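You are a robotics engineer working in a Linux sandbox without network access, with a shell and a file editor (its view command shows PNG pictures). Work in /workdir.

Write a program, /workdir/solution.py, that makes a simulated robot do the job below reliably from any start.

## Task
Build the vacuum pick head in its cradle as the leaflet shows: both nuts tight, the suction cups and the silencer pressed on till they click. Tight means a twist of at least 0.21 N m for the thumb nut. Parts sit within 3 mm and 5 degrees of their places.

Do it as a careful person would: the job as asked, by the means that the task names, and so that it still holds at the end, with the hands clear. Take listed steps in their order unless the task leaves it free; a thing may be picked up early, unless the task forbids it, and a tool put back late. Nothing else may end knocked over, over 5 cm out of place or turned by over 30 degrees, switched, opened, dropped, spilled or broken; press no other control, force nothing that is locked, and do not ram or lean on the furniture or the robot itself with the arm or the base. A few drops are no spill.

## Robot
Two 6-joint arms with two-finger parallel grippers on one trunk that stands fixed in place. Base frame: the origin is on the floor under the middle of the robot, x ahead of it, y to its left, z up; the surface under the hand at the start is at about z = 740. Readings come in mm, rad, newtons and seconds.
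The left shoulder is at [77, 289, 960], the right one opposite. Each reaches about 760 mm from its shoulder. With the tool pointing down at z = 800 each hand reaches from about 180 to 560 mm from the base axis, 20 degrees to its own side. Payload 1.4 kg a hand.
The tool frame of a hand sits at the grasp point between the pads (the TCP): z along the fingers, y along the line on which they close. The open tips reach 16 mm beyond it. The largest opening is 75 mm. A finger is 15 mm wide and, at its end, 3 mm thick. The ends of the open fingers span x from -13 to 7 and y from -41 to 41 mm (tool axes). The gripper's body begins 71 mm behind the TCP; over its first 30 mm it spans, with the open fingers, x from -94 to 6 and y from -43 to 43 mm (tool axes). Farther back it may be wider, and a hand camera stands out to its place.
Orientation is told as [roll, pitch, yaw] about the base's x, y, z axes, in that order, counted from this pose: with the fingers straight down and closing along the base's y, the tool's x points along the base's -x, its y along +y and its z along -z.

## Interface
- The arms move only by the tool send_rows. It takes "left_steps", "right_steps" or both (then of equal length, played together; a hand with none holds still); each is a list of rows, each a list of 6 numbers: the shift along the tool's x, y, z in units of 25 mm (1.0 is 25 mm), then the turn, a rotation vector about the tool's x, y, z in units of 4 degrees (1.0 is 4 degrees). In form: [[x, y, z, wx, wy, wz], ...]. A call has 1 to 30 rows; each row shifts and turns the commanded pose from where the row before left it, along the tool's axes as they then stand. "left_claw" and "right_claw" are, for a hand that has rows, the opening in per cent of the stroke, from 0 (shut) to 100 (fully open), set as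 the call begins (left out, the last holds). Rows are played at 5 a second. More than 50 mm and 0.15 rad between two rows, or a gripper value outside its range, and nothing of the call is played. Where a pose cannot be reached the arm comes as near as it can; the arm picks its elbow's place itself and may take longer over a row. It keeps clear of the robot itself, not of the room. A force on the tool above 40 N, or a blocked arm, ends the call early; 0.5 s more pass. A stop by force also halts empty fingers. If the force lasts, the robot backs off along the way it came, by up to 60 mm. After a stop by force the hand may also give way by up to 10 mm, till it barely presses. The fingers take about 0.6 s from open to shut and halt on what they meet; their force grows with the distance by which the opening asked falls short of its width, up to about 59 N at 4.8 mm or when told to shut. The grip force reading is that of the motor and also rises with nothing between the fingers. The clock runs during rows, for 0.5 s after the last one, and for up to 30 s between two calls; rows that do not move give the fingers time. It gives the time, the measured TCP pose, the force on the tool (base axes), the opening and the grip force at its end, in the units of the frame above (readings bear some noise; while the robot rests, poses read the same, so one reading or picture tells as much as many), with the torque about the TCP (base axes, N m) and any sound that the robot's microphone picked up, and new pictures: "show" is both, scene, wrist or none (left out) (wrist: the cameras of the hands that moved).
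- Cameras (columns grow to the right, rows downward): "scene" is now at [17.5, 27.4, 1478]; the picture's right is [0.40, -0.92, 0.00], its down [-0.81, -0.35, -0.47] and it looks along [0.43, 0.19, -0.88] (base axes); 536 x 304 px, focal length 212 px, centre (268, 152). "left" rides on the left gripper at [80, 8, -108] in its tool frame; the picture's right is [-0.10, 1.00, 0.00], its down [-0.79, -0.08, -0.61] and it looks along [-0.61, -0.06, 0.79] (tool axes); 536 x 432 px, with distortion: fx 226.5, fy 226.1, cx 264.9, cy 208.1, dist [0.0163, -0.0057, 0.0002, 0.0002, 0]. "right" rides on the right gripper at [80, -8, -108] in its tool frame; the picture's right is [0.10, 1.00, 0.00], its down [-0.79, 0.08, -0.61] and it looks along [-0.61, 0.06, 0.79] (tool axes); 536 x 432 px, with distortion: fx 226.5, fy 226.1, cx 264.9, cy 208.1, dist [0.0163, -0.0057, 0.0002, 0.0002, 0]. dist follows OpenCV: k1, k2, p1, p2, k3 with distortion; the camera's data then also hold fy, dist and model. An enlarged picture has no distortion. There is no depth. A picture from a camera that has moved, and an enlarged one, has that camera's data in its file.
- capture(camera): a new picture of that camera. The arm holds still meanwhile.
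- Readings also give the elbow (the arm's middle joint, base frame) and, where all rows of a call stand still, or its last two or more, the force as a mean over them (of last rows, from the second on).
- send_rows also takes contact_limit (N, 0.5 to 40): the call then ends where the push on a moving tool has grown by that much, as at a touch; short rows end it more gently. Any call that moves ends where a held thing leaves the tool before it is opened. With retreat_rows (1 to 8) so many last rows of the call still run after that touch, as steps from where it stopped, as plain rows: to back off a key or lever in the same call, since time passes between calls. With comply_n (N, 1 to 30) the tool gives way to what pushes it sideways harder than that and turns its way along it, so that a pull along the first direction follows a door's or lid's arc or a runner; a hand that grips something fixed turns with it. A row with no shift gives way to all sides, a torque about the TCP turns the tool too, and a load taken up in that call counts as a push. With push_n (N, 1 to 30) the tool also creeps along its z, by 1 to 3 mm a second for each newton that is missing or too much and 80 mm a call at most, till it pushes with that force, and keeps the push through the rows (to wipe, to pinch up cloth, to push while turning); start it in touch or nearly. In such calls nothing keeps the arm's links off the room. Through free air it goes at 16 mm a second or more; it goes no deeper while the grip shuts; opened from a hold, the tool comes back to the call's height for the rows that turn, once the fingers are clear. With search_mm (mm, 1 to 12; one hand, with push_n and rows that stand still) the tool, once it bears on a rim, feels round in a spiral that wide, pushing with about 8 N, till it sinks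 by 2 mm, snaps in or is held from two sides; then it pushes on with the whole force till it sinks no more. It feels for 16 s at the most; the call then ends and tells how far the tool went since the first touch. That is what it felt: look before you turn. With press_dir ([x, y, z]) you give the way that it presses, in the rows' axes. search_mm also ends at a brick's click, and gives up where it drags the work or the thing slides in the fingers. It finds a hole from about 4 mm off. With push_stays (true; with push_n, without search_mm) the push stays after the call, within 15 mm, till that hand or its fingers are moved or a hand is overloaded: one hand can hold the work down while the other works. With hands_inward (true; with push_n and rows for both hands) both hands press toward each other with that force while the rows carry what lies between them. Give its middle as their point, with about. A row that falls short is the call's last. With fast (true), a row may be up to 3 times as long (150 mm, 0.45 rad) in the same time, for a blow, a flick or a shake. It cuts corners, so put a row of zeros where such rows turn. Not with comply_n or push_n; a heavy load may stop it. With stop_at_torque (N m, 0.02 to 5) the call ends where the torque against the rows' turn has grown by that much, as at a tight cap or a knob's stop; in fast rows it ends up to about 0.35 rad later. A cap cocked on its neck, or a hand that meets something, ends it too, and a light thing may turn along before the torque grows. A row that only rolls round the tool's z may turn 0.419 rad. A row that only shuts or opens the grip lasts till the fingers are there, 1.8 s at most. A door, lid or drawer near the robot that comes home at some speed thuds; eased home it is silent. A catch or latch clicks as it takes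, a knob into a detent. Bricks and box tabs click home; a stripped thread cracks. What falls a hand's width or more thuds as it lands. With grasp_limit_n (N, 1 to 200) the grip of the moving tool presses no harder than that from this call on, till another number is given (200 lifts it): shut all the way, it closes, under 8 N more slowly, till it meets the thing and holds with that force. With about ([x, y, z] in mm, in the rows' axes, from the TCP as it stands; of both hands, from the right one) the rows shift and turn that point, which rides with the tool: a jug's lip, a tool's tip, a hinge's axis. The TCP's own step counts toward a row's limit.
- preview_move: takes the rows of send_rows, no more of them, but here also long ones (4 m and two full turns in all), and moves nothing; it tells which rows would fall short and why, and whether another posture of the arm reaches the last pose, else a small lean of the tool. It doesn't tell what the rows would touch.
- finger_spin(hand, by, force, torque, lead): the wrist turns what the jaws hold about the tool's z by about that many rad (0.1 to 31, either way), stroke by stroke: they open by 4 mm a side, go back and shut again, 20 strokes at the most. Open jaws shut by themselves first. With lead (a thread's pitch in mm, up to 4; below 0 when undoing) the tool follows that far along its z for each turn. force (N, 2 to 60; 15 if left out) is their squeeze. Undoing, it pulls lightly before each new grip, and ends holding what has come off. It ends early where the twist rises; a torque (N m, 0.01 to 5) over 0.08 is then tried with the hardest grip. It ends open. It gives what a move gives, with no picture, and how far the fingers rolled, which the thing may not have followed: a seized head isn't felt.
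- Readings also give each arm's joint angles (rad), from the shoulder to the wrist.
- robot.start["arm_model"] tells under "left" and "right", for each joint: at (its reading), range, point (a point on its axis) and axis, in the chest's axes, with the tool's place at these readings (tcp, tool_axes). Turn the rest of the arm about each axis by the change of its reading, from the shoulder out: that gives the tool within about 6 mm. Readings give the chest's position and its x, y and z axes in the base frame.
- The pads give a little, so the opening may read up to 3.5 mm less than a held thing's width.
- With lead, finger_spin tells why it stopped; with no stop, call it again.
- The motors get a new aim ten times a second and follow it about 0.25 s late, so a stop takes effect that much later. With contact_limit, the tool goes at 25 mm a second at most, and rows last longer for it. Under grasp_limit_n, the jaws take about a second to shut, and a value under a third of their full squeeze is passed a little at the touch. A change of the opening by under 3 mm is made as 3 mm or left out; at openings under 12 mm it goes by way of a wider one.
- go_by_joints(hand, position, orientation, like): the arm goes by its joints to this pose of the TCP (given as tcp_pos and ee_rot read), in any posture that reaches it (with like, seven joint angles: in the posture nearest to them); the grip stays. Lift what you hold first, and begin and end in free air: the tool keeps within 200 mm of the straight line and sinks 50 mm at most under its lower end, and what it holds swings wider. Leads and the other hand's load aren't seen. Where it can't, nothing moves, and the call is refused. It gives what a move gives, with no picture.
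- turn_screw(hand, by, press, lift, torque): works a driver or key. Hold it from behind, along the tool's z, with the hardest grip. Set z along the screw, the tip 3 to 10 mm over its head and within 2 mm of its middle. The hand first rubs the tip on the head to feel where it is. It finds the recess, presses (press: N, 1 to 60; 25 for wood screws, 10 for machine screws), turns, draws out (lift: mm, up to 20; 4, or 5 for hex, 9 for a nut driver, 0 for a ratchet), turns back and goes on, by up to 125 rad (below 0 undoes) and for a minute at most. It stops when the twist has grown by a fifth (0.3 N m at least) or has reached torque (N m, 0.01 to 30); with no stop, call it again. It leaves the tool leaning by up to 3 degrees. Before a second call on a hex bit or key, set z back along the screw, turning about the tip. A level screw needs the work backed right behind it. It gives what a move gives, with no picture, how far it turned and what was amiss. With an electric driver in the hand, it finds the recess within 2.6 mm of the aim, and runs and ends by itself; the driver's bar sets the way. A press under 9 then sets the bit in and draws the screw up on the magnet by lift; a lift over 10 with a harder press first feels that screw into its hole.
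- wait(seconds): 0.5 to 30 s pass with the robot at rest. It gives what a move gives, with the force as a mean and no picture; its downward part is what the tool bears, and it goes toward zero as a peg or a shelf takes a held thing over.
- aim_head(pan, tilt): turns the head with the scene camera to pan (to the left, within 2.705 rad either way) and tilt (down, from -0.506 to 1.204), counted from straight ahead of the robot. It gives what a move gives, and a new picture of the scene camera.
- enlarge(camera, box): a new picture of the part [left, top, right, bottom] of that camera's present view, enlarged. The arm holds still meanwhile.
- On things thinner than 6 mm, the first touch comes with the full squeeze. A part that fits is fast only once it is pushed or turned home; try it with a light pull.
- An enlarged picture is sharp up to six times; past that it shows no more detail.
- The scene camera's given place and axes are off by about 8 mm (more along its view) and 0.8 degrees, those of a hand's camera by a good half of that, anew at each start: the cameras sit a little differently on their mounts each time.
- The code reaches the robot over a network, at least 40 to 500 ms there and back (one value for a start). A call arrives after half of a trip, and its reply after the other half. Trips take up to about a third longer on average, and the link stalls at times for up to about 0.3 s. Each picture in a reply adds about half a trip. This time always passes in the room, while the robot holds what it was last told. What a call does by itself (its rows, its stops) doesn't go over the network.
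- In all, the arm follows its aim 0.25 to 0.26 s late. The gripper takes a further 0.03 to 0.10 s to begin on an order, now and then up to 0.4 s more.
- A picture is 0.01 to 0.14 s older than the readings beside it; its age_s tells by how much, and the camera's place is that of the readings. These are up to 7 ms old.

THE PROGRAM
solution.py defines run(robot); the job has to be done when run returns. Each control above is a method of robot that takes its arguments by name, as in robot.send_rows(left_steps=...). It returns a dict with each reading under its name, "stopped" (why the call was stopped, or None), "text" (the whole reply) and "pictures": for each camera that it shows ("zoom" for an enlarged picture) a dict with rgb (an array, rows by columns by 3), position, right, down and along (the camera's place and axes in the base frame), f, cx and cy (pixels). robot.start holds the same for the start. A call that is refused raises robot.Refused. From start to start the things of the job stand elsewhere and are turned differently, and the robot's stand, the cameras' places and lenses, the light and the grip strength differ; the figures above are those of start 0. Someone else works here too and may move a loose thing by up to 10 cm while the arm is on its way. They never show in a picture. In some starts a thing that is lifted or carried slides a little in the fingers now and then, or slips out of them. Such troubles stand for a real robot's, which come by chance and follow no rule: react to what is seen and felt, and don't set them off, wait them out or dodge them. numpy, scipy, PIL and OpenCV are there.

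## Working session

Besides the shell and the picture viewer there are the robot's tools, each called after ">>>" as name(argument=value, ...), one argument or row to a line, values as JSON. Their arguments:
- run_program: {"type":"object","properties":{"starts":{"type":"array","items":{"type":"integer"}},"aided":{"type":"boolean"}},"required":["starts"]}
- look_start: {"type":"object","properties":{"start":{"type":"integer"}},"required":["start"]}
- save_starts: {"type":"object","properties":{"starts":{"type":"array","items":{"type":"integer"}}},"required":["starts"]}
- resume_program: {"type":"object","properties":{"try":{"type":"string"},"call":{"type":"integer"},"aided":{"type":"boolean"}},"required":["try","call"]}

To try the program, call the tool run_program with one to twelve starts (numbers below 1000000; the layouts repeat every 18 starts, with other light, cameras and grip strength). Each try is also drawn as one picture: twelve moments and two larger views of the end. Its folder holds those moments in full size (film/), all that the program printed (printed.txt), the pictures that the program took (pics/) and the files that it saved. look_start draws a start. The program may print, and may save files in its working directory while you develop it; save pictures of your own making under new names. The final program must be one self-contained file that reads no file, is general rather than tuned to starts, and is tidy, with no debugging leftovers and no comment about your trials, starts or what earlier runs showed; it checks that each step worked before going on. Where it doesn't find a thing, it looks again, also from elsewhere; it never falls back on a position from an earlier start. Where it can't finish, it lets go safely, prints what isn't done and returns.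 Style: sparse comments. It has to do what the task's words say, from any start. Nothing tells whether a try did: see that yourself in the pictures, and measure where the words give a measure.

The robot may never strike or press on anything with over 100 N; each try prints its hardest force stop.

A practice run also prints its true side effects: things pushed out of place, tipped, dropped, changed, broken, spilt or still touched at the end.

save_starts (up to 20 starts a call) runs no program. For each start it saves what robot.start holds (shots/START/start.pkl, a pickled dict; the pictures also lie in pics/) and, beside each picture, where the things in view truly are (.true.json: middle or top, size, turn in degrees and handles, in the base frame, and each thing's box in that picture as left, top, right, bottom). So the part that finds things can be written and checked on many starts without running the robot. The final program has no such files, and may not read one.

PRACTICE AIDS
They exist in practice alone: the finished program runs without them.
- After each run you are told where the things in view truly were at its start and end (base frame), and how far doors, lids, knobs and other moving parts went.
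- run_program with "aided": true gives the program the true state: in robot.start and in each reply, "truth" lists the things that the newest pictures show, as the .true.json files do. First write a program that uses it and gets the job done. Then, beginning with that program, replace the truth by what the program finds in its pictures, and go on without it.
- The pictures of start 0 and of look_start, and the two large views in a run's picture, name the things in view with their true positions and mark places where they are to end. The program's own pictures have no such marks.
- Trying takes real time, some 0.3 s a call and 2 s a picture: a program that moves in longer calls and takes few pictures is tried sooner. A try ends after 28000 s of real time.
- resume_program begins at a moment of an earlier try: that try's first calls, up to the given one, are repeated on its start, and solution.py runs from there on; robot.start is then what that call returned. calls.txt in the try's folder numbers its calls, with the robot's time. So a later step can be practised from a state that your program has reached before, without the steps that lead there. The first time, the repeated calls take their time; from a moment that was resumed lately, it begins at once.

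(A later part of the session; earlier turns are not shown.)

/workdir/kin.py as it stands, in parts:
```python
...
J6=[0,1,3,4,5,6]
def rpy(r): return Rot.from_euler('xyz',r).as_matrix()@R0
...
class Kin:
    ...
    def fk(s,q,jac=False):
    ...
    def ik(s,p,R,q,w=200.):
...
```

>>> run_program(
  starts=[17,12],
)

```text
start 17: the program ran to its end; ended at 69 s after 32 calls; force stops 0; side effects: none; picture: runs/006_start17/film.png
truly, at the start (base frame, mm): build cradle middle [370.0, 150.0, 764.0], turned -90.0 degrees; carrier bar middle [350.0, 355.0, 782.0], turned 0.0 degrees; vacuum manifold middle [350.0, 430.0, 758.0], turned 0.0 degrees; clamp plate middle [350.0, 505.0, 759.0], turned 0.0 degrees; bronze filter middle [413.0, -94.0, 751.0], turned 152.0 degrees; cup stem middle [605.0, -141.0, 764.0], turned -121.0 degrees; bronze filter middle [262.0, -38.0, 751.0], turned -166.0 degrees; cup stem middle [507.0, 189.0, 770.0], turned -18.0 degrees; bronze filter middle [226.0, -207.0, 751.0], turned -76.0 degrees; cup stem middle [450.0, 41.0, 770.0], turned 21.0 degrees; bronze filter middle [417.0, -186.0, 751.0], turned 94.0 degrees; cup stem middle [316.0, -284.0, 746.0], turned 179.0 degrees; venturi cartridge middle [192.0, -97.0, 769.0], turned -87.0 degrees; suction cup middle [352.0, -110.0, 758.0], turned -163.0 degrees; suction cup middle [248.0, -112.0, 758.0], turned 156.0 degrees; suction cup middle [263.0, -251.0, 758.0], turned -171.0 degrees
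truly, at the end (base frame, mm): build cradle middle [370.0, 150.0, 764.0], turned -90.0 degrees; carrier bar middle [350.0, 355.0, 782.0], turned 0.0 degrees; vacuum manifold middle [350.0, 430.0, 758.0], turned 0.0 degrees; clamp plate middle [350.0, 505.0, 759.0], turned 0.0 degrees; bronze filter middle [413.0, -94.0, 751.0], turned 152.0 degrees; bronze filter middle [262.0, -38.0, 751.0], turned -166.0 degrees; cup stem middle [507.0, 189.0, 770.0], turned -18.0 degrees; bronze filter middle [226.0, -207.0, 751.0], turned -76.0 degrees; cup stem middle [450.0, 41.0, 770.0], turned 21.0 degrees; bronze filter middle [417.0, -186.0, 751.0], turned 94.0 degrees; cup stem middle [316.0, -284.0, 746.0], turned 179.0 degrees; venturi cartridge middle [192.0, -97.0, 769.0], turned -87.0 degrees; suction cup middle [352.0, -110.0, 758.0], turned -163.0 degrees; suction cup middle [248.0, -112.0, 758.0], turned 156.0 degrees; suction cup middle [263.0, -251.0, 758.0], turned -171.0 degrees; suction cup middle [299.0, -201.0, 758.0], turned -90.0 degrees

start 12: the program ran to its end; ended at 74 s after 32 calls; force stops 0; side effects: none; picture: runs/006_start12/film.png
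truly, at the start (base frame, mm): build cradle middle [420.0, 150.0, 764.0], turned -90.0 degrees; carrier bar middle [400.0, 355.0, 782.0], turned 0.0 degrees; vacuum manifold middle [521.0, 432.0, 758.0], turned -6.0 degrees; clamp plate middle [400.0, 505.0, 759.0], turned 0.0 degrees; bronze filter middle [314.0, -33.0, 751.0], turned 159.0 degrees; cup stem middle [597.0, -125.0, 764.0], turned 161.0 degrees; bronze filter middle [369.0, -92.0, 751.0], turned -118.0 degrees; cup stem middle [538.0, 6.0, 770.0], turned 139.0 degrees; bronze filter middle [319.0, -195.0, 751.0], turned 149.0 degrees; cup stem middle [532.0, 199.0, 770.0], turned 18.0 degrees; bronze filter middle [323.0, -81.0, 751.0], turned -168.0 degrees; cup stem middle [239.0, -17.0, 770.0], turned 16.0 degrees; venturi cartridge middle [327.0, -289.0, 749.0], turned 0.0 degrees; suction cup middle [459.0, -103.0, 758.0], turned 22.0 degrees; suction cup middle [286.0, -74.0, 758.0], turned 112.0 degrees; suction cup middle [470.0, -48.0, 758.0], turned 101.0 degrees
truly, at the end (base frame, mm): build cradle middle [420.0, 150.0, 764.0], turned -90.0 degrees; carrier bar middle [400.0, 355.0, 782.0], turned 0.0 degrees; vacuum manifold middle [521.0, 432.0, 758.0], turned -6.0 degrees; clamp plate middle [400.0, 505.0, 759.0], turned 0.0 degrees; cup stem middle [597.0, -125.0, 764.0], turned 161.0 degrees; bronze filter middle [369.0, -92.0, 751.0], turned -118.0 degrees; cup stem middle [538.0, 6.0, 770.0], turned 139.0 degrees; cup stem middle [532.0, 199.0, 770.0], turned 18.0 degrees; venturi cartridge middle [327.0, -289.0, 749.0], turned 0.0 degrees; suction cup middle [459.0, -103.0, 758.0], turned 22.0 degrees; suction cup middle [286.0, -74.0, 758.0], turned 112.0 degrees; suction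 cup middle [470.0, -48.0, 758.0], turned 101.0 degrees; suction cup middle [396.0, -181.0, 758.0], turned -13.0 degrees; silencer middle [307.0, -131.0, 759.0], turned 90.0 degrees; thumb nut middle [458.0, -182.0, 754.0], turned 107.0 degrees; thumb nut middle [284.0, -240.0, 754.0], turned -150.0 degrees
```

```bash
cd /workdir; cat runs/006*/printed.txt | sed 's/  */ /g'
```

```text
none 0 | [0.6 2. 7.2] [ 3. 16. 3. -5. -4. 3.] [0.6 1.4 1.3] | [ 2.6 -0.9 -6.6] [ 4. -22. 9. 4. 2. 4.] [ 2.3 -1. -0.6]
none 1 | [0.1 1.3 6.5] [ 1. 17. -2. -2. -4. 1.] [-0.9 1.1 -0.6] | [ 0.9 -2.1 -5. ] [ 5. -12. -1. 4. 2. 5.] [ 0. -0.3 -0.7]
none 2 | [0.9 2.5 2.8] [ 4. 13. -11. 9. -4. 4.] [-7.7 1.9 -2.5] | [ 0. -1.7 1.4] [ 4. 1. 3. -4. 2. 4.] [ 3.2 -0.7 0.6]
none 3 | [1.6 2.9 3.6] [ 5. 5. 7. -2. -4. 5.] [2.4 0. 1.7] | [ 0.1 -1.7 -0.3] [ 4. -7. 9. -8. 1. 4.] [3.9 1.2 1.8]
none 4 | [-0.2 -2.1 -8. ] [ -6. -24. 7. -3. -4. -9.] [ 2. -0.3 -0.3] | [-0.3 2.4 2.6] [ -5. 15. -15. 11. 1. -7.] [-11.3 -2.2 -4. ]
d8 0 | [-0.5 0.3 -3.4] [ 1. -8. -0. -0. 1. -1.] [ 2.8 -0.5 0.2] | [-2.1 0.1 -2.1] [-1. -2. -6. -3. -1. -1.] [-3.7 -0.4 -1.7]
d8 1 | [-0.2 -0.3 -0.1] [ 0. -3. 4. -4. 2. 0.] [-6.4 1. -2.2] | [-2.1 0.6 -0.9] [ -3. 5. -13. 3. -1. 0.] [-3.4 -1. -0.6]
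d8 2 | [-1.3 -0.1 -3.8] [ 0. -4. -10. 4. 2. -3.] [ 0. -0.4 -1.7] | [-1.3 0.7 -1.5] [-3. -2. -4. -2. -2. -1.] [4.4 0.8 0.1]
d8 3 | [-1.5 -1. -3.4] [-1. -4. -8. 3. 4. 1.] [-8.9 1.5 -2.9] | [-1.1 0.3 -2. ] [ -2. 4. -16. 9. -2. 0.] [ 2.5 0.8 -0.3]
d8 4 | [-0.8 0.5 -2.5] [ 1. -3. -5. 2. 1. 1.] [-0.6 0.4 -1.2] | [-0.3 0.6 -3.4] [-1. -5. -6. 6. 1. 3.] [10.6 1.4 1.9]
d8b 0 | [-0.3 0.5 -3.5] [ 2. -9. -1. 0. 2. -0.] [ 2.6 0.4 -0.4] | [-1. -0.2 -1.3] [-1. -0. -5. 0. -1. 1.] [ 1.1 -0.3 -0.3]
d8b 1 | [-1. 0.1 -2.2] [ 1. -3. -5. 1. 3. 1.] [ 0.7 -0.2 -0.1] | [-2.2 -0.4 -3.1] [ -0. 2. -17. 5. -1. -0.] [-4.6 -0.4 -2.1]
d8b 2 | [-0.7 0.2 -1.5] [-0. -8. 6. -7. -1. -0.] [4.7 0. 0.5] | [-1.3 -0.4 -0.1] [ 1. 6. -10. 3. 0. -2.] [-11.6 -2.2 -3.6]
d8b 3 | [-1.7 1.1 -2.2] [ 3. -2. -8. -1. 1. 1.] [-1. 1.2 -1. ] | [-1.5 -0.3 -1.8] [-1. -2. -4. -3. -3. 4.] [ 1.9 -0.1 0.8]
d8b 4 | [-0.3 0.7 -0.6] [ 2. 1. -4. 2. 2. 2.] [-3.4 0.3 -1.1] | [-0.6 0.6 -2.4] [ -1. 0. -11. 6. 1. -1.] [9.7 1.2 3.2]
d4 0 | [-3.7 -0.7 3. ] [-2. 11. -9. -9. 1. -4.] [-7.4 1.3 -1.3] | [-0.8 -7.6 -4.8] [ 16. 31. -76. 47. 2. 19.] [-6.2 -1.9 -1.3]
d4 1 | [-1.6 1.3 -2.4] [ 3. 2. -14. 5. 1. 3.] [-1.8 0.2 -0.1] | [ 0.3 -4.8 -0.8] [ 11. 40. -73. 51. 4. 14.] [ 4.3 -0.2 0.7]
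d4 2 | [-2.6 0.4 -4. ] [ 0. -10. -2. -7. 0. 0.] [-5.6 0.4 -2. ] | [-2. -5.5 -6.3] [ 13. 14. -51. 31. 5. 17.] [-2.5 -1. -1.1]
d4 3 | [-0.8 0.9 -3.5] [ 2. -7. -4. 1. 3. 5.] [ 4.1 -0.2 1.3] | [-1. -6.3 -8.1] [ 14. 15. -59. 42. 2. 16.] [7.8 1.5 2.3]
d4 4 | [-0.7 0.5 -0.2] [ 1. 3. -7. 2. 2. 4.] [-8.4 1.3 -3. ] | [-2.2 -6.3 -6. ] [ 14. 10. -42. 28. 5. 19.] [ 0.2 0.2 -1.5]
s5 0 | [-0.3 0.4 -1.3] [ 0. -3. -1. -0. -1. 1.] [-1.7 0.1 -1.4] | [ 0. -6. -4.3] [ 12. 20. -50. 41. -1. 14.] [3.8 1.6 2.3]
s5 1 | [ 1.7 -0.2 0.7] [ 1. 1. 3. 4. 1. -1.] [ 7.3 -1.5 2.8] | [-0.7 -6.2 -3.3] [ 13. 21. -49. 36. -1. 15.] [4. 0.2 2.1]
s5 2 | [-0.8 1.1 -2.8] [ 2. 2. -15. 9. 1. 2.] [ 5.7 -1.4 1.4] | [-1.8 -5.7 -6. ] [ 11. 19. -57. 38. -2. 9.] [2. 0.7 0.7]
s5 3 | [-0.6 0.5 -3.7] [ 1. -8. -2. 0. 1. 1.] [-2. 0.1 -1.9] | [-2.1 -5.2 -6. ] [ 12. 21. -61. 40. 4. 14.] [-3.6 -1.6 -1.8]
s5 4 | [-1.1 0.8 -1.8] [ 3. -2. -5. 0. 4. 2.] [-1.4 0.6 -2. ] | [-0.1 -6.1 -2.4] [ 13. 26. -54. 38. 1. 11.] [-10. -1.3 -2.8]
c4 0 | [-0.8 0. -3. ] [ 1. -7. -2. 0. 3. 4.] [ 6.7 -0.6 1. ] | [-3. -6.7 -5.2] [ 14. 21. -59. 33. 3. 16.] [-3.1 -0.9 -1.9]
c4 1 | [-1.5 0.8 -2. ] [ 3. 3. -13. 6. 4. 4.] [-1.6 0.3 -1.8] | [-3.1 -5.7 -7.4] [ 12. 19. -64. 38. 3. 17.] [-5.6 -1.2 -2.8]
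c4 2 | [-1.3 0.1 -1.8] [ -0. 2. -11. 4. 1. 3.] [-4.5 -0.1 -1.9] | [-2.3 -6.7 -6.4] [ 15. 18. -57. 37. 4. 19.] [-6.2 -0.1 -2.7]
c4 3 | [-2. 1. -0.3] [ 1. 10. -20. 7. 0. 3.] [-6. 1.6 -2.4] | [-2. -5.3 -5. ] [ 11. 19. -53. 34. 2. 16.] [-2.1 -0.6 0.5]
c4 4 | [-0.8 1.3 0.7] [ 3. 6. -9. 2. 0. 3.] [-11.4 1.7 -4.2] | [-2.6 -6.5 -3.7] [ 14. 39. -86. 49. 4. 16.] [-4.4 -2.6 -1.7]
real 1798070278.3613858 1798070347.7682383
 
none 0 | [1. 1.5 4.5] [ 1. 9. 9. -7. -5. 8.] [3. 2.3 1.7] | [ 2.9 -3.5 -1.1] [ 7. -5. 3. 8. -9. 10.] [ 2.2 0.3 -0.4]
none 1 | [0.6 0.9 4.2] [-0. 10. 7. -7. -5. 6.] [ 0.2 -0.2 2.1] | [ 1.5 -2.6 0.9] [ 3. 0. 4. 1. -10. 8.] [ 0.6 -1.2 1.3]
none 2 | [-0.9 2. 0. ] [ 3. 10. -11. 8. -5. 8.] [-5.1 1.8 -2.7] | [-1.6 -3.2 4.4] [ 5. 15. 2. -10. -9. 10.] [-0.6 -1.2 1.1]
none 3 | [-0.1 1.2 1.6] [ 2. 8. -2. 1. -3. 7.] [-2.3 1.1 -0.3] | [-1.5 -3.2 2.3] [ 4. 10. -2. -5. -9. 9.] [-0.9 -0.1 0. ]
none 4 | [ 0.5 -1.6 -3.8] [-6. -8. -6. 9. -3. -6.] [ 3.1 -2.5 -0.5] | [-1.4 -0.1 0.4] [ -5. 13. -13. 8. -10. -5.] [-3.6 -0.8 -0.9]
d8 0 | [-1.7 0.3 0.1] [ 2. 3. -3. -3. 2. 4.] [-0.5 -0.5 -0.5] | [-0.8 -0.1 -0.5] [-1. 0. -3. -1. -2. 1.] [ 1.9 -0.9 -1. ]
d8 1 | [-1.1 -0. -1. ] [-0. -3. -2. -2. 0. 2.] [1.3 0.2 0.3] | [-1.5 0.2 -0.9] [-0. 0. -5. -0. 1. -0.] [ 1.3 -0.6 0.7]
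d8 2 | [-1.1 -0.2 -1.3] [-2. -1. -5. 1. -2. -2.] [-1.7 0. -1.6] | [-2.2 -0.7 -1.6] [ 2. 1. -9. 1. 0. 2.] [-0.7 0.1 -1. ]
d8 3 | [ 0.2 -0.4 0. ] [ 0. -4. 4. -3. 2. 0.] [-0.2 0.1 -0.3] | [-0.9 -0.6 -0.1] [ 3. 1. -2. -2. 2. -1.] [ 2.2 -1. 0.3]
d8 4 | [-0.9 1.1 -0.3] [ 4. 1. -3. -1. 0. 2.] [-3.1 0.6 -2.3] | [-1.5 0.2 0.1] [ 1. 3. -4. -2. 2. -4.] [-4.3 0.4 -0.5]
d8b 0 | [-1.3 -0.2 -0.1] [-2. 0. -1. -4. -2. -2.] [ 1.8 -0.1 0.8] | [-1.8 -0.7 -1.4] [ 2. 4. -10. 4. 0. 4.] [-1.8 0.1 -1.5]
d8b 1 | [-0. 0.4 -0.7] [ 0. -7. 4. -4. -1. 2.] [ 2.4 -0.6 1. ] | [-0.7 0.5 -0.3] [-3. -0. -1. -2. -2. -1.] [-1.4 -0.4 -0.2]
d8b 2 | [-2.1 -0.9 -0.2] [-2. 1. -4. -5. 2. -4.] [-1.9 0.4 -1.4] | [-0.5 -0. 0.2] [-0. 2. -1. -1. -0. -0.] [ 0.4 -0.2 0.2]
d8b 3 | [ 0.7 -0.2 0.1] [-1. -7. 8. -6. 0. 6.] [-3.2 0.3 -1.7] | [-0.7 0.3 -1.4] [-1. -0. -6. 3. 0. 1.] [ 0.2 0.1 -1.3]
d8b 4 | [-2.2 -0.5 0.1] [-2. 5. -6. -3. 0. -1.] [-1.4 0.6 0.5] | [-1.4 -1.3 -1.5] [ 4. 0. -7. 2. 0. 2.] [-2.9 0.7 -1. ]
d4 0 | [-1.7 -0. -0.9] [-2. -3. -1. -5. -3. 1.] [-2.3 -0.5 -1.2] | [-0.7 -0.3 0.2] [ 3. 0. -0. -3. 4. 6.] [3. 0.1 1.5]
d4 1 | [-0.1 -1. -1. ] [-4. -9. 5. -5. -1. 1.] [-2.9 -1.1 -1.8] | [-0.5 -0.4 -0.1] [ 2. 0. -1. -1. 2. 4.] [0.7 0.6 0.8]
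d4 2 | [-0.7 0.2 0.5] [-2. -2. 4. -7. -3. 5.] [-1.3 -0.3 -0.9] | [-2.3 -0.2 -0.1] [ 1. 7. -9. 0. 2. 3.] [-2.2 0.1 -1.6]
d4 3 | [-0.8 0.8 -0.5] [ 2. -6. 3. -6. 0. 5.] [ 0.8 -1. 1.3] | [-2.3 -0.9 0.3] [ 3. 1. -1. -8. 1. 3.] [-4.2 -0.3 -1.4]
d4 4 | [ 0.7 0.3 -0.9] [ 0. -9. 6. -4. -2. 0.] [2. 0.6 0.1] | [-2.5 -0.7 0.4] [ 1. 5. -5. -5. -1. 1.] [-3. -0.1 -1.6]
s5 0 | [1.6 0.7 0.7] [ 2. -6. 9. -4. -2. -0.] [ 2.4 -1.3 0.6] | [-1.4 0. -0.5] [ 1. 0. -3. -2. 2. -2.] [3.2 0.6 0.2]
s5 1 | [-0.6 -0.1 2.3] [ -1. -0. 9. -12. -2. -1.] [-0.1 0.8 0.7] | [-1.9 -0.2 -0.4] [ 2. 3. -5. -2. 4. 4.] [ 0.5 0.1 -0.1]
s5 2 | [-1.1 -0.2 -1.3] [-2. -1. -4. 1. -2. -2.] [-0.3 0.2 -0.4] | [-0.2 0.3 0.6] [ 1. 3. -1. 0. 3. -1.] [2.4 0.1 1.2]
s5 3 | [-0.6 -1.1 -1.1] [-6. -5. 1. -3. -4. -4.] [ 0.1 0.4 -0.1] | [-1. 0.1 0.2] [ 1. 2. -2. -2. 2. -1.] [-0.4 -0.8 0.8]
s5 4 | [-1.1 -0.6 -1.3] [-1. -1. -4. 1. 0. -5.] [ 1. -1. 0.8] | [ 0.3 -0.5 0.1] [ 2. 2. -1. 3. 2. 4.] [1.5 0.7 0. ]
c4 0 | [-0.8 0.3 0.7] [-0. -3. 5. -9. -1. 3.] [-1. -0.1 -1.1] | [-3.8 0.3 -1. ] [ -2. 7. -14. -0. 0. 0.] [-0.1 0.3 -0.2]
c4 1 | [-2.2 0.5 -0.2] [ 1. -0. -2. -7. -1. 1.] [0. 0.7 0. ] | [-3.2 0.7 -0.4] [-2. 4. -7. -5. 2. 2.] [-3.1 0.6 -1.2]
c4 2 | [-1.7 -0.5 -1. ] [-2. 2. -7. 1. 0. 3.] [-3.1 -0.5 -2.5] | [-3.4 -0.7 -1.6] [ 3. 8. -16. 3. 2. 4.] [-3.5 0.7 -2.2]
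c4 3 | [-1.6 0.3 -0.1] [ 1. -0. -1. -5. 2. 4.] [-3.1 -0.1 -1.6] | [-3.4 -0.4 0.1] [ 3. 5. -7. -7. 4. 5.] [-1.7 0.2 -1.4]
c4 4 | [-2.2 -0.3 0.7] [ -3. -2. 3. -12. -3. 0.] [-2.9 1.1 -1. ] | [-3.7 -1.5 -0. ] [ 5. 11. -14. -0. 4. 7.] [-3.7 -0.1 -1.2]
real 1798070277.9863255 1798070346.0109453
 
```

```bash
cd /workdir; cat runs/006_start17/calls.txt | sed -n 14,19p; python3 - <<'E'
import pickle,numpy as np
from kin import *
np.set_printoptions(suppress=True,linewidth=200)
for run,st in (('004_start17',17),('005_start12',12)):
  L=pickle.load(open(f'runs/{run}/log.pkl','rb'))
  s=pickle.load(open(f'shots/{st}/start.pkl','rb'))
  for side in ('left','right'):
    k=Kin(s,side);X=[];T=[]
    for i,e in enumerate(L):
        if 'r' not in e or e.get('side','left')!=side: continue
        r=e['r'];q=np.array(r[side+'_joint angles'])[J6]
        qc=k.ik(*e['cmd'],q); qm=k.ik(np.array(r[side+'_tcp_pos']),rpy(r[side+'_ee_rot']),q)
        if np.abs(qc-qm).max()>0.03: continue
        J=k.fk(qm,True)[2].copy();J[:3]/=1000
        T.append(J.T@np.r_[r[side+'_force'],r[side+'_moment']]);X.append(qc-qm)
    X=np.array(X);T=np.array(T)
    if len(X)<5: continue
    for j in range(6):
        a,b=np.polyfit(X[:,j],T[:,j],1);print(run,side,j,round(a,1),round(b,3),np.std(T[:,j]-a*X[:,j]-b).round(3),np.std(T[:,j]).round(3))
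E
```

```text
14 26.7 s send_rows
15 29.6 s send_rows
16 32.0 s send_rows
17 34.8 s send_rows
18 36.9 s send_rows
19 38.6 s send_rows
004_start17 left 0 -28.8 0.01 0.164 0.195
004_start17 left 1 8.0 0.0 0.344 0.352
004_start17 left 2 -98.3 -0.145 0.522 0.902
004_start17 left 3 86.4 0.021 0.525 0.635
004_start17 left 4 -11.2 0.021 0.13 0.132
004_start17 left 5 -6.7 0.007 0.063 0.077
005_start12 left 0 -47.4 0.07 0.154 0.209
005_start12 left 1 40.9 0.31 0.486 0.653
005_start12 left 2 -109.0 0.098 0.518 1.259
005_start12 left 3 117.8 0.183 0.697 1.038
005_start12 left 4 -1.6 -0.036 0.135 0.136
005_start12 left 5 -13.5 0.041 0.081 0.113
005_start12 right 0 -33.1 -0.006 0.134 0.161
005_start12 right 1 4.8 -0.217 0.307 0.309
005_start12 right 2 -175.2 -0.205 0.461 0.679
005_start12 right 3 -28.5 -0.265 0.427 0.454
005_start12 right 4 29.6 -0.012 0.075 0.079
005_start12 right 5 -7.0 -0.002 0.042 0.052
```

```bash
cd /workdir; cat > vis0.py <<'E'
import numpy as np, cv2
from kin import *
class Pic:
    def __init__(s,d,R=None,C=None):
        s.rgb=np.asarray(d['rgb']); s.h,s.w=s.rgb.shape[:2]
        s.fx=d['f'];s.fy=d.get('fy',d['f']);s.cx=d['cx']-0.5;s.cy=d['cy']-0.5;s.dist=d.get('dist')
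        s.R=Rot.from_matrix(np.array([d['right'],d['down'],d['along']]).T).as_matrix() if R is None else R
        s.C=np.array(d['position'],float) if C is None else C
        s.im=cv2.GaussianBlur(s.rgb.astype(np.float32),(0,0),0.8)
    def project(s,P):
        X=(P-s.C)@s.R; z=np.maximum(X[...,2],1.0);x=X[...,0]/z;y=X[...,1]/z
        if s.dist is not None:
            k1,k2,p1,p2,k3=s.dist;r2=np.minimum(x*x+y*y,3.0);k=1+r2*(k1+r2*(k2+r2*k3))
            x,y=x*k+2*p1*x*y+p2*(r2+2*x*x),y*k+p1*(r2+2*y*y)+2*p2*x*y
        return np.stack([s.cx+s.fx*x,s.cy+s.fy*y],-1)
    def ray(s,uv):
        uv=np.asarray(uv,float);x=(uv[...,0]-s.cx)/s.fx;y=(uv[...,1]-s.cy)/s.fy
        if s.dist is not None:
            k1,k2,p1,p2,k3=s.dist;x0,y0=x,y
            for _ in range(5):
                r2=x*x+y*y;k=1+r2*(k1+r2*(k2+r2*k3))
                x,y=(x0-2*p1*x*y-p2*(r2+2*x*x))/k,(y0-p1*(r2+2*y*y)-2*p2*x*y)/k
        return np.stack([x,y,np.ones_like(x)],-1)@s.R.T
    def onz(s,uv,z):
        d=s.ray(uv);return s.C+d*((z-s.C[2])/d[...,2])[...,None]
    def sample(s,uv):
        return cv2.remap(s.im,uv[...,0].astype(np.float32),uv[...,1].astype(np.float32),cv2.INTER_LINEAR,borderMode=cv2.BORDER_REPLICATE)
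def seg(a,b,step):
    a=np.array(a,float);b=np.array(b,float);L=np.linalg.norm(b-a);n=max(1,int(round(L/step)))
    t=(np.arange(n)+.5)/n
    return a+t[:,None]*(b-a),np.tile((b-a)/L,(n,1))
def ring(x,r,z,step):
    n=max(10,int(2*np.pi*r/step));a=np.arange(n)*2*np.pi/n
    return np.c_[x+r*np.cos(a),r*np.sin(a),np.full(n,z)],np.c_[-np.sin(a),np.cos(a),np.zeros(n)]
E
python3 - <<'E'
import pickle,json
from vis0 import *
from PIL import Image
def load(f):
    d=json.load(open(f+'.json'));d['rgb']=np.array(Image.open(f+'.png').convert('RGB'));return Pic(d)
def ortho(p,x0,x1,y0,y1,z,s=4):
    X,Y=np.meshgrid(np.arange(x1,x0,-1/s),np.arange(y1,y0,-1/s),indexing='ij')
    uv=p.project(np.stack([X,Y,np.full_like(X,z)],-1))
    im=cv2.remap(p.rgb,uv[...,0].astype('f'),uv[...,1].astype('f'),cv2.INTER_CUBIC)
    for x in range(int(np.ceil(x0/10))*10,x1,10):
        v=int((x1-x)*s);im[v,:8]=(255,0,0);cv2.putText(im,str(x),(8,v+3),0,0.3,(255,0,0))
    for y in range(int(np.ceil(y0/10))*10,y1,10):
        u=int((y1-y)*s);im[:8,u]=(255,0,0);cv2.putText(im,str(y),(u-8,18),0,0.3,(255,0,0))
    return im
p=load('runs/003_start12/pics/007_zoom');a=ortho(p,360,480,-20,330,782)
p=load('runs/003_start12/pics/006_zoom');b=ortho(p,240,680,310,550,770,3)
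W=np.zeros((a.shape[0]+b.shape[1],1400,3),np.uint8);W[:a.shape[0]]=a;W[a.shape[0]:,:b.shape[0]]=np.rot90(b)
Image.fromarray(W).save('tmp/a.png')
E
cat runs/005_start12/pics/001_left.json runs/005_start12/pics/002_zoom.json runs/005_start12/pics/004_zoom.json
```

```text
{"position": [206.2, 433.4, 1075.4], "right": [0.0945, 0.9955, 0.0129], "down": [0.792, -0.083, 0.6049], "along": [0.6032, -0.047, -0.7962], "f": 226.5, "cx": 264.9, "cy": 208.1, "fy": 226.1, "dist": [0.0163, -0.0057, 0.0002, 0.0002, 0], "model": "radial", "age_s": 0.04}{"position": [206.2, 433.4, 1075.4], "right": [0.0945, 0.9955, 0.0129], "down": [0.792, -0.083, 0.6049], "along": [0.6032, -0.047, -0.7962], "f": 810.5, "cx": 267.6, "cy": 245.9, "age_s": 0.021}{"position": [206.2, 433.4, 1075.4], "right": [0.0948, 0.9955, 0.0129], "down": [0.792, -0.0832, 0.6049], "along": [0.6032, -0.0472, -0.7962], "f": 1349.7, "cx": 267.2, "cy": 289.0, "age_s": 0.035}Traceback (most recent call last):
  File "<stdin>", line 15, in <module>
  File "<stdin>", line 11, in ortho
IndexError: index 480 is out of bounds for axis 0 with size 480
```

View /workdir/tmp/a.png

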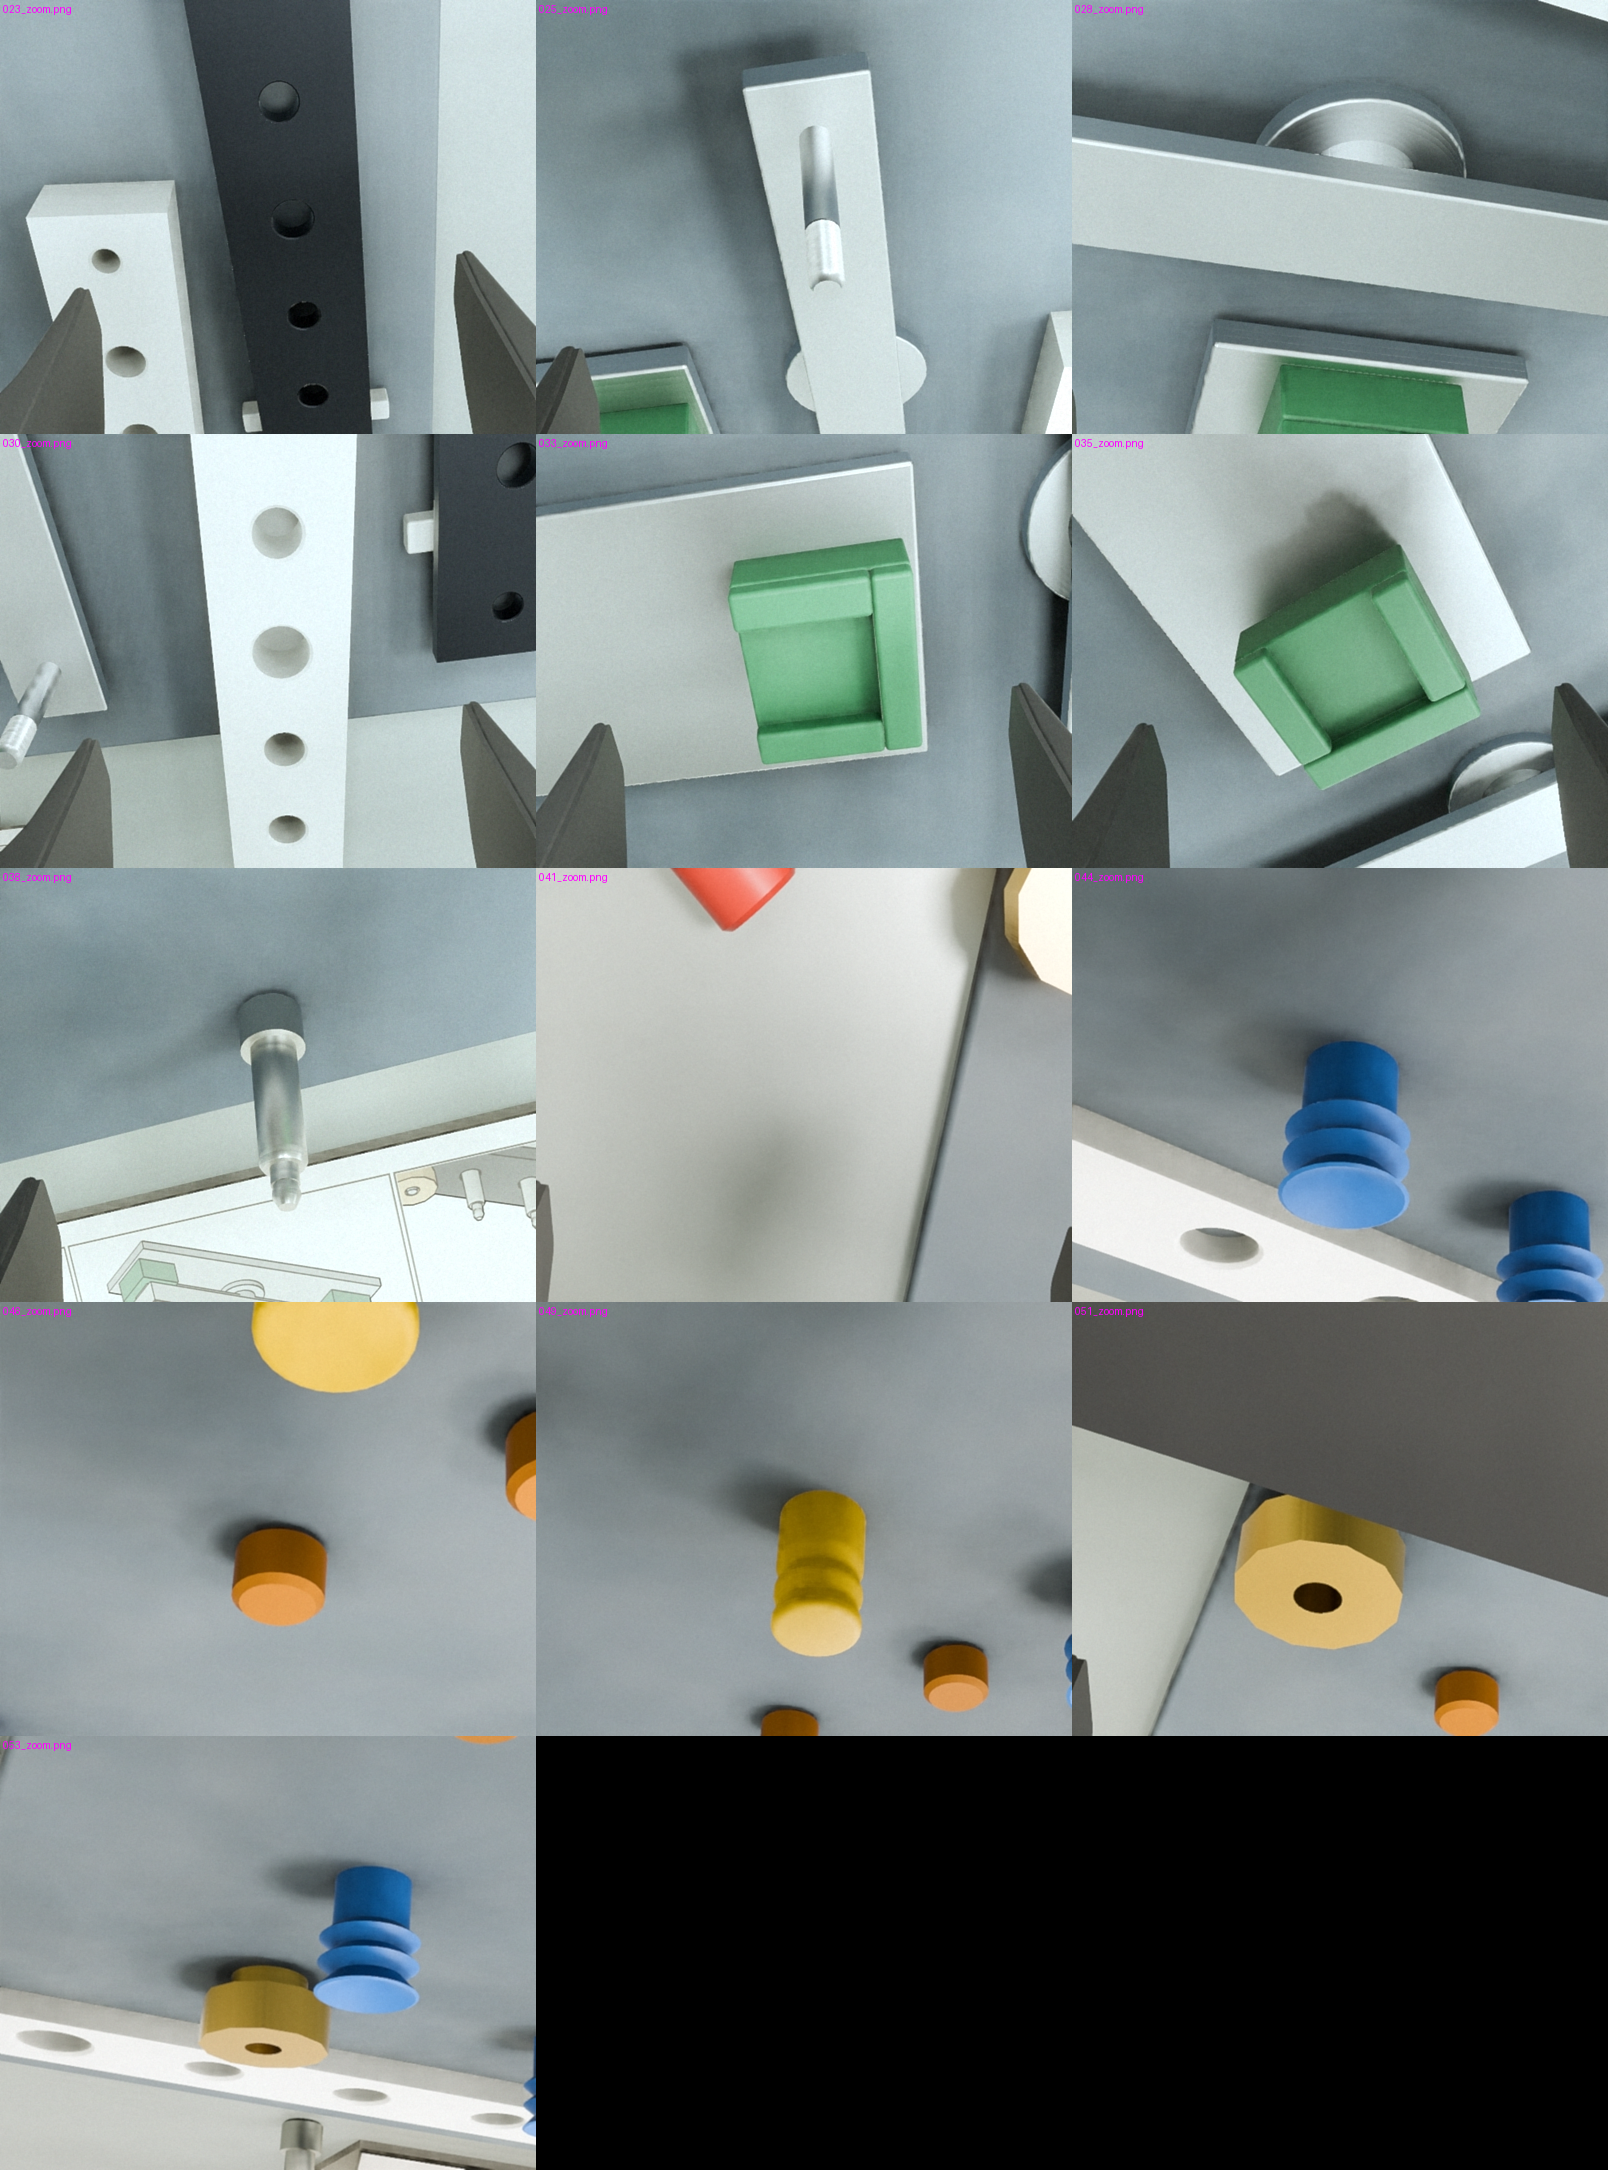

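```bash
cd /workdir; cat > dev0.py <<'E'
import pickle,json
from vis0 import *
from PIL import Image
np.set_printoptions(suppress=True,linewidth=200)
def load(f):
    d=json.load(open(f+'.json'));d['rgb']=np.array(Image.open(f+'.png').convert('RGB'));return Pic(d)
def ortho(p,x0,x1,y0,y1,z,s=4):
    X,Y=np.meshgrid(np.arange(x1,x0,-1/s),np.arange(y1,y0,-1/s),indexing='ij')
    uv=p.project(np.stack([X,Y,np.full_like(X,z)],-1))
    im=cv2.remap(p.rgb,uv[...,0].astype('f'),uv[...,1].astype('f'),cv2.INTER_CUBIC)
    for x in range(x0+10,x1,10):
        v=int((x1-x)*s);im[v,:8]=(255,0,0);cv2.putText(im,str(x),(8,v+3),0,0.3,(255,0,0))
    for y in range(y0+10,y1,10):
        u=int((y1-y)*s);im[:8,u]=(255,0,0);cv2.putText(im,str(y),(u-8,18),0,0.3,(255,0,0))
    return im
E
python3 - <<'E'
from dev0 import *
p=load('runs/003_start12/pics/007_zoom');a=ortho(p,360,480,-20,330,782)
p=load('runs/003_start12/pics/006_zoom');b=ortho(p,240,680,310,550,770,3)
W=np.zeros((a.shape[0]+b.shape[1],1400,3),np.uint8);W[:a.shape[0]]=a;W[a.shape[0]:,:b.shape[0]]=np.rot90(b)
Image.fromarray(W).save('tmp/c.png')
E
```

```text
(no output)
```

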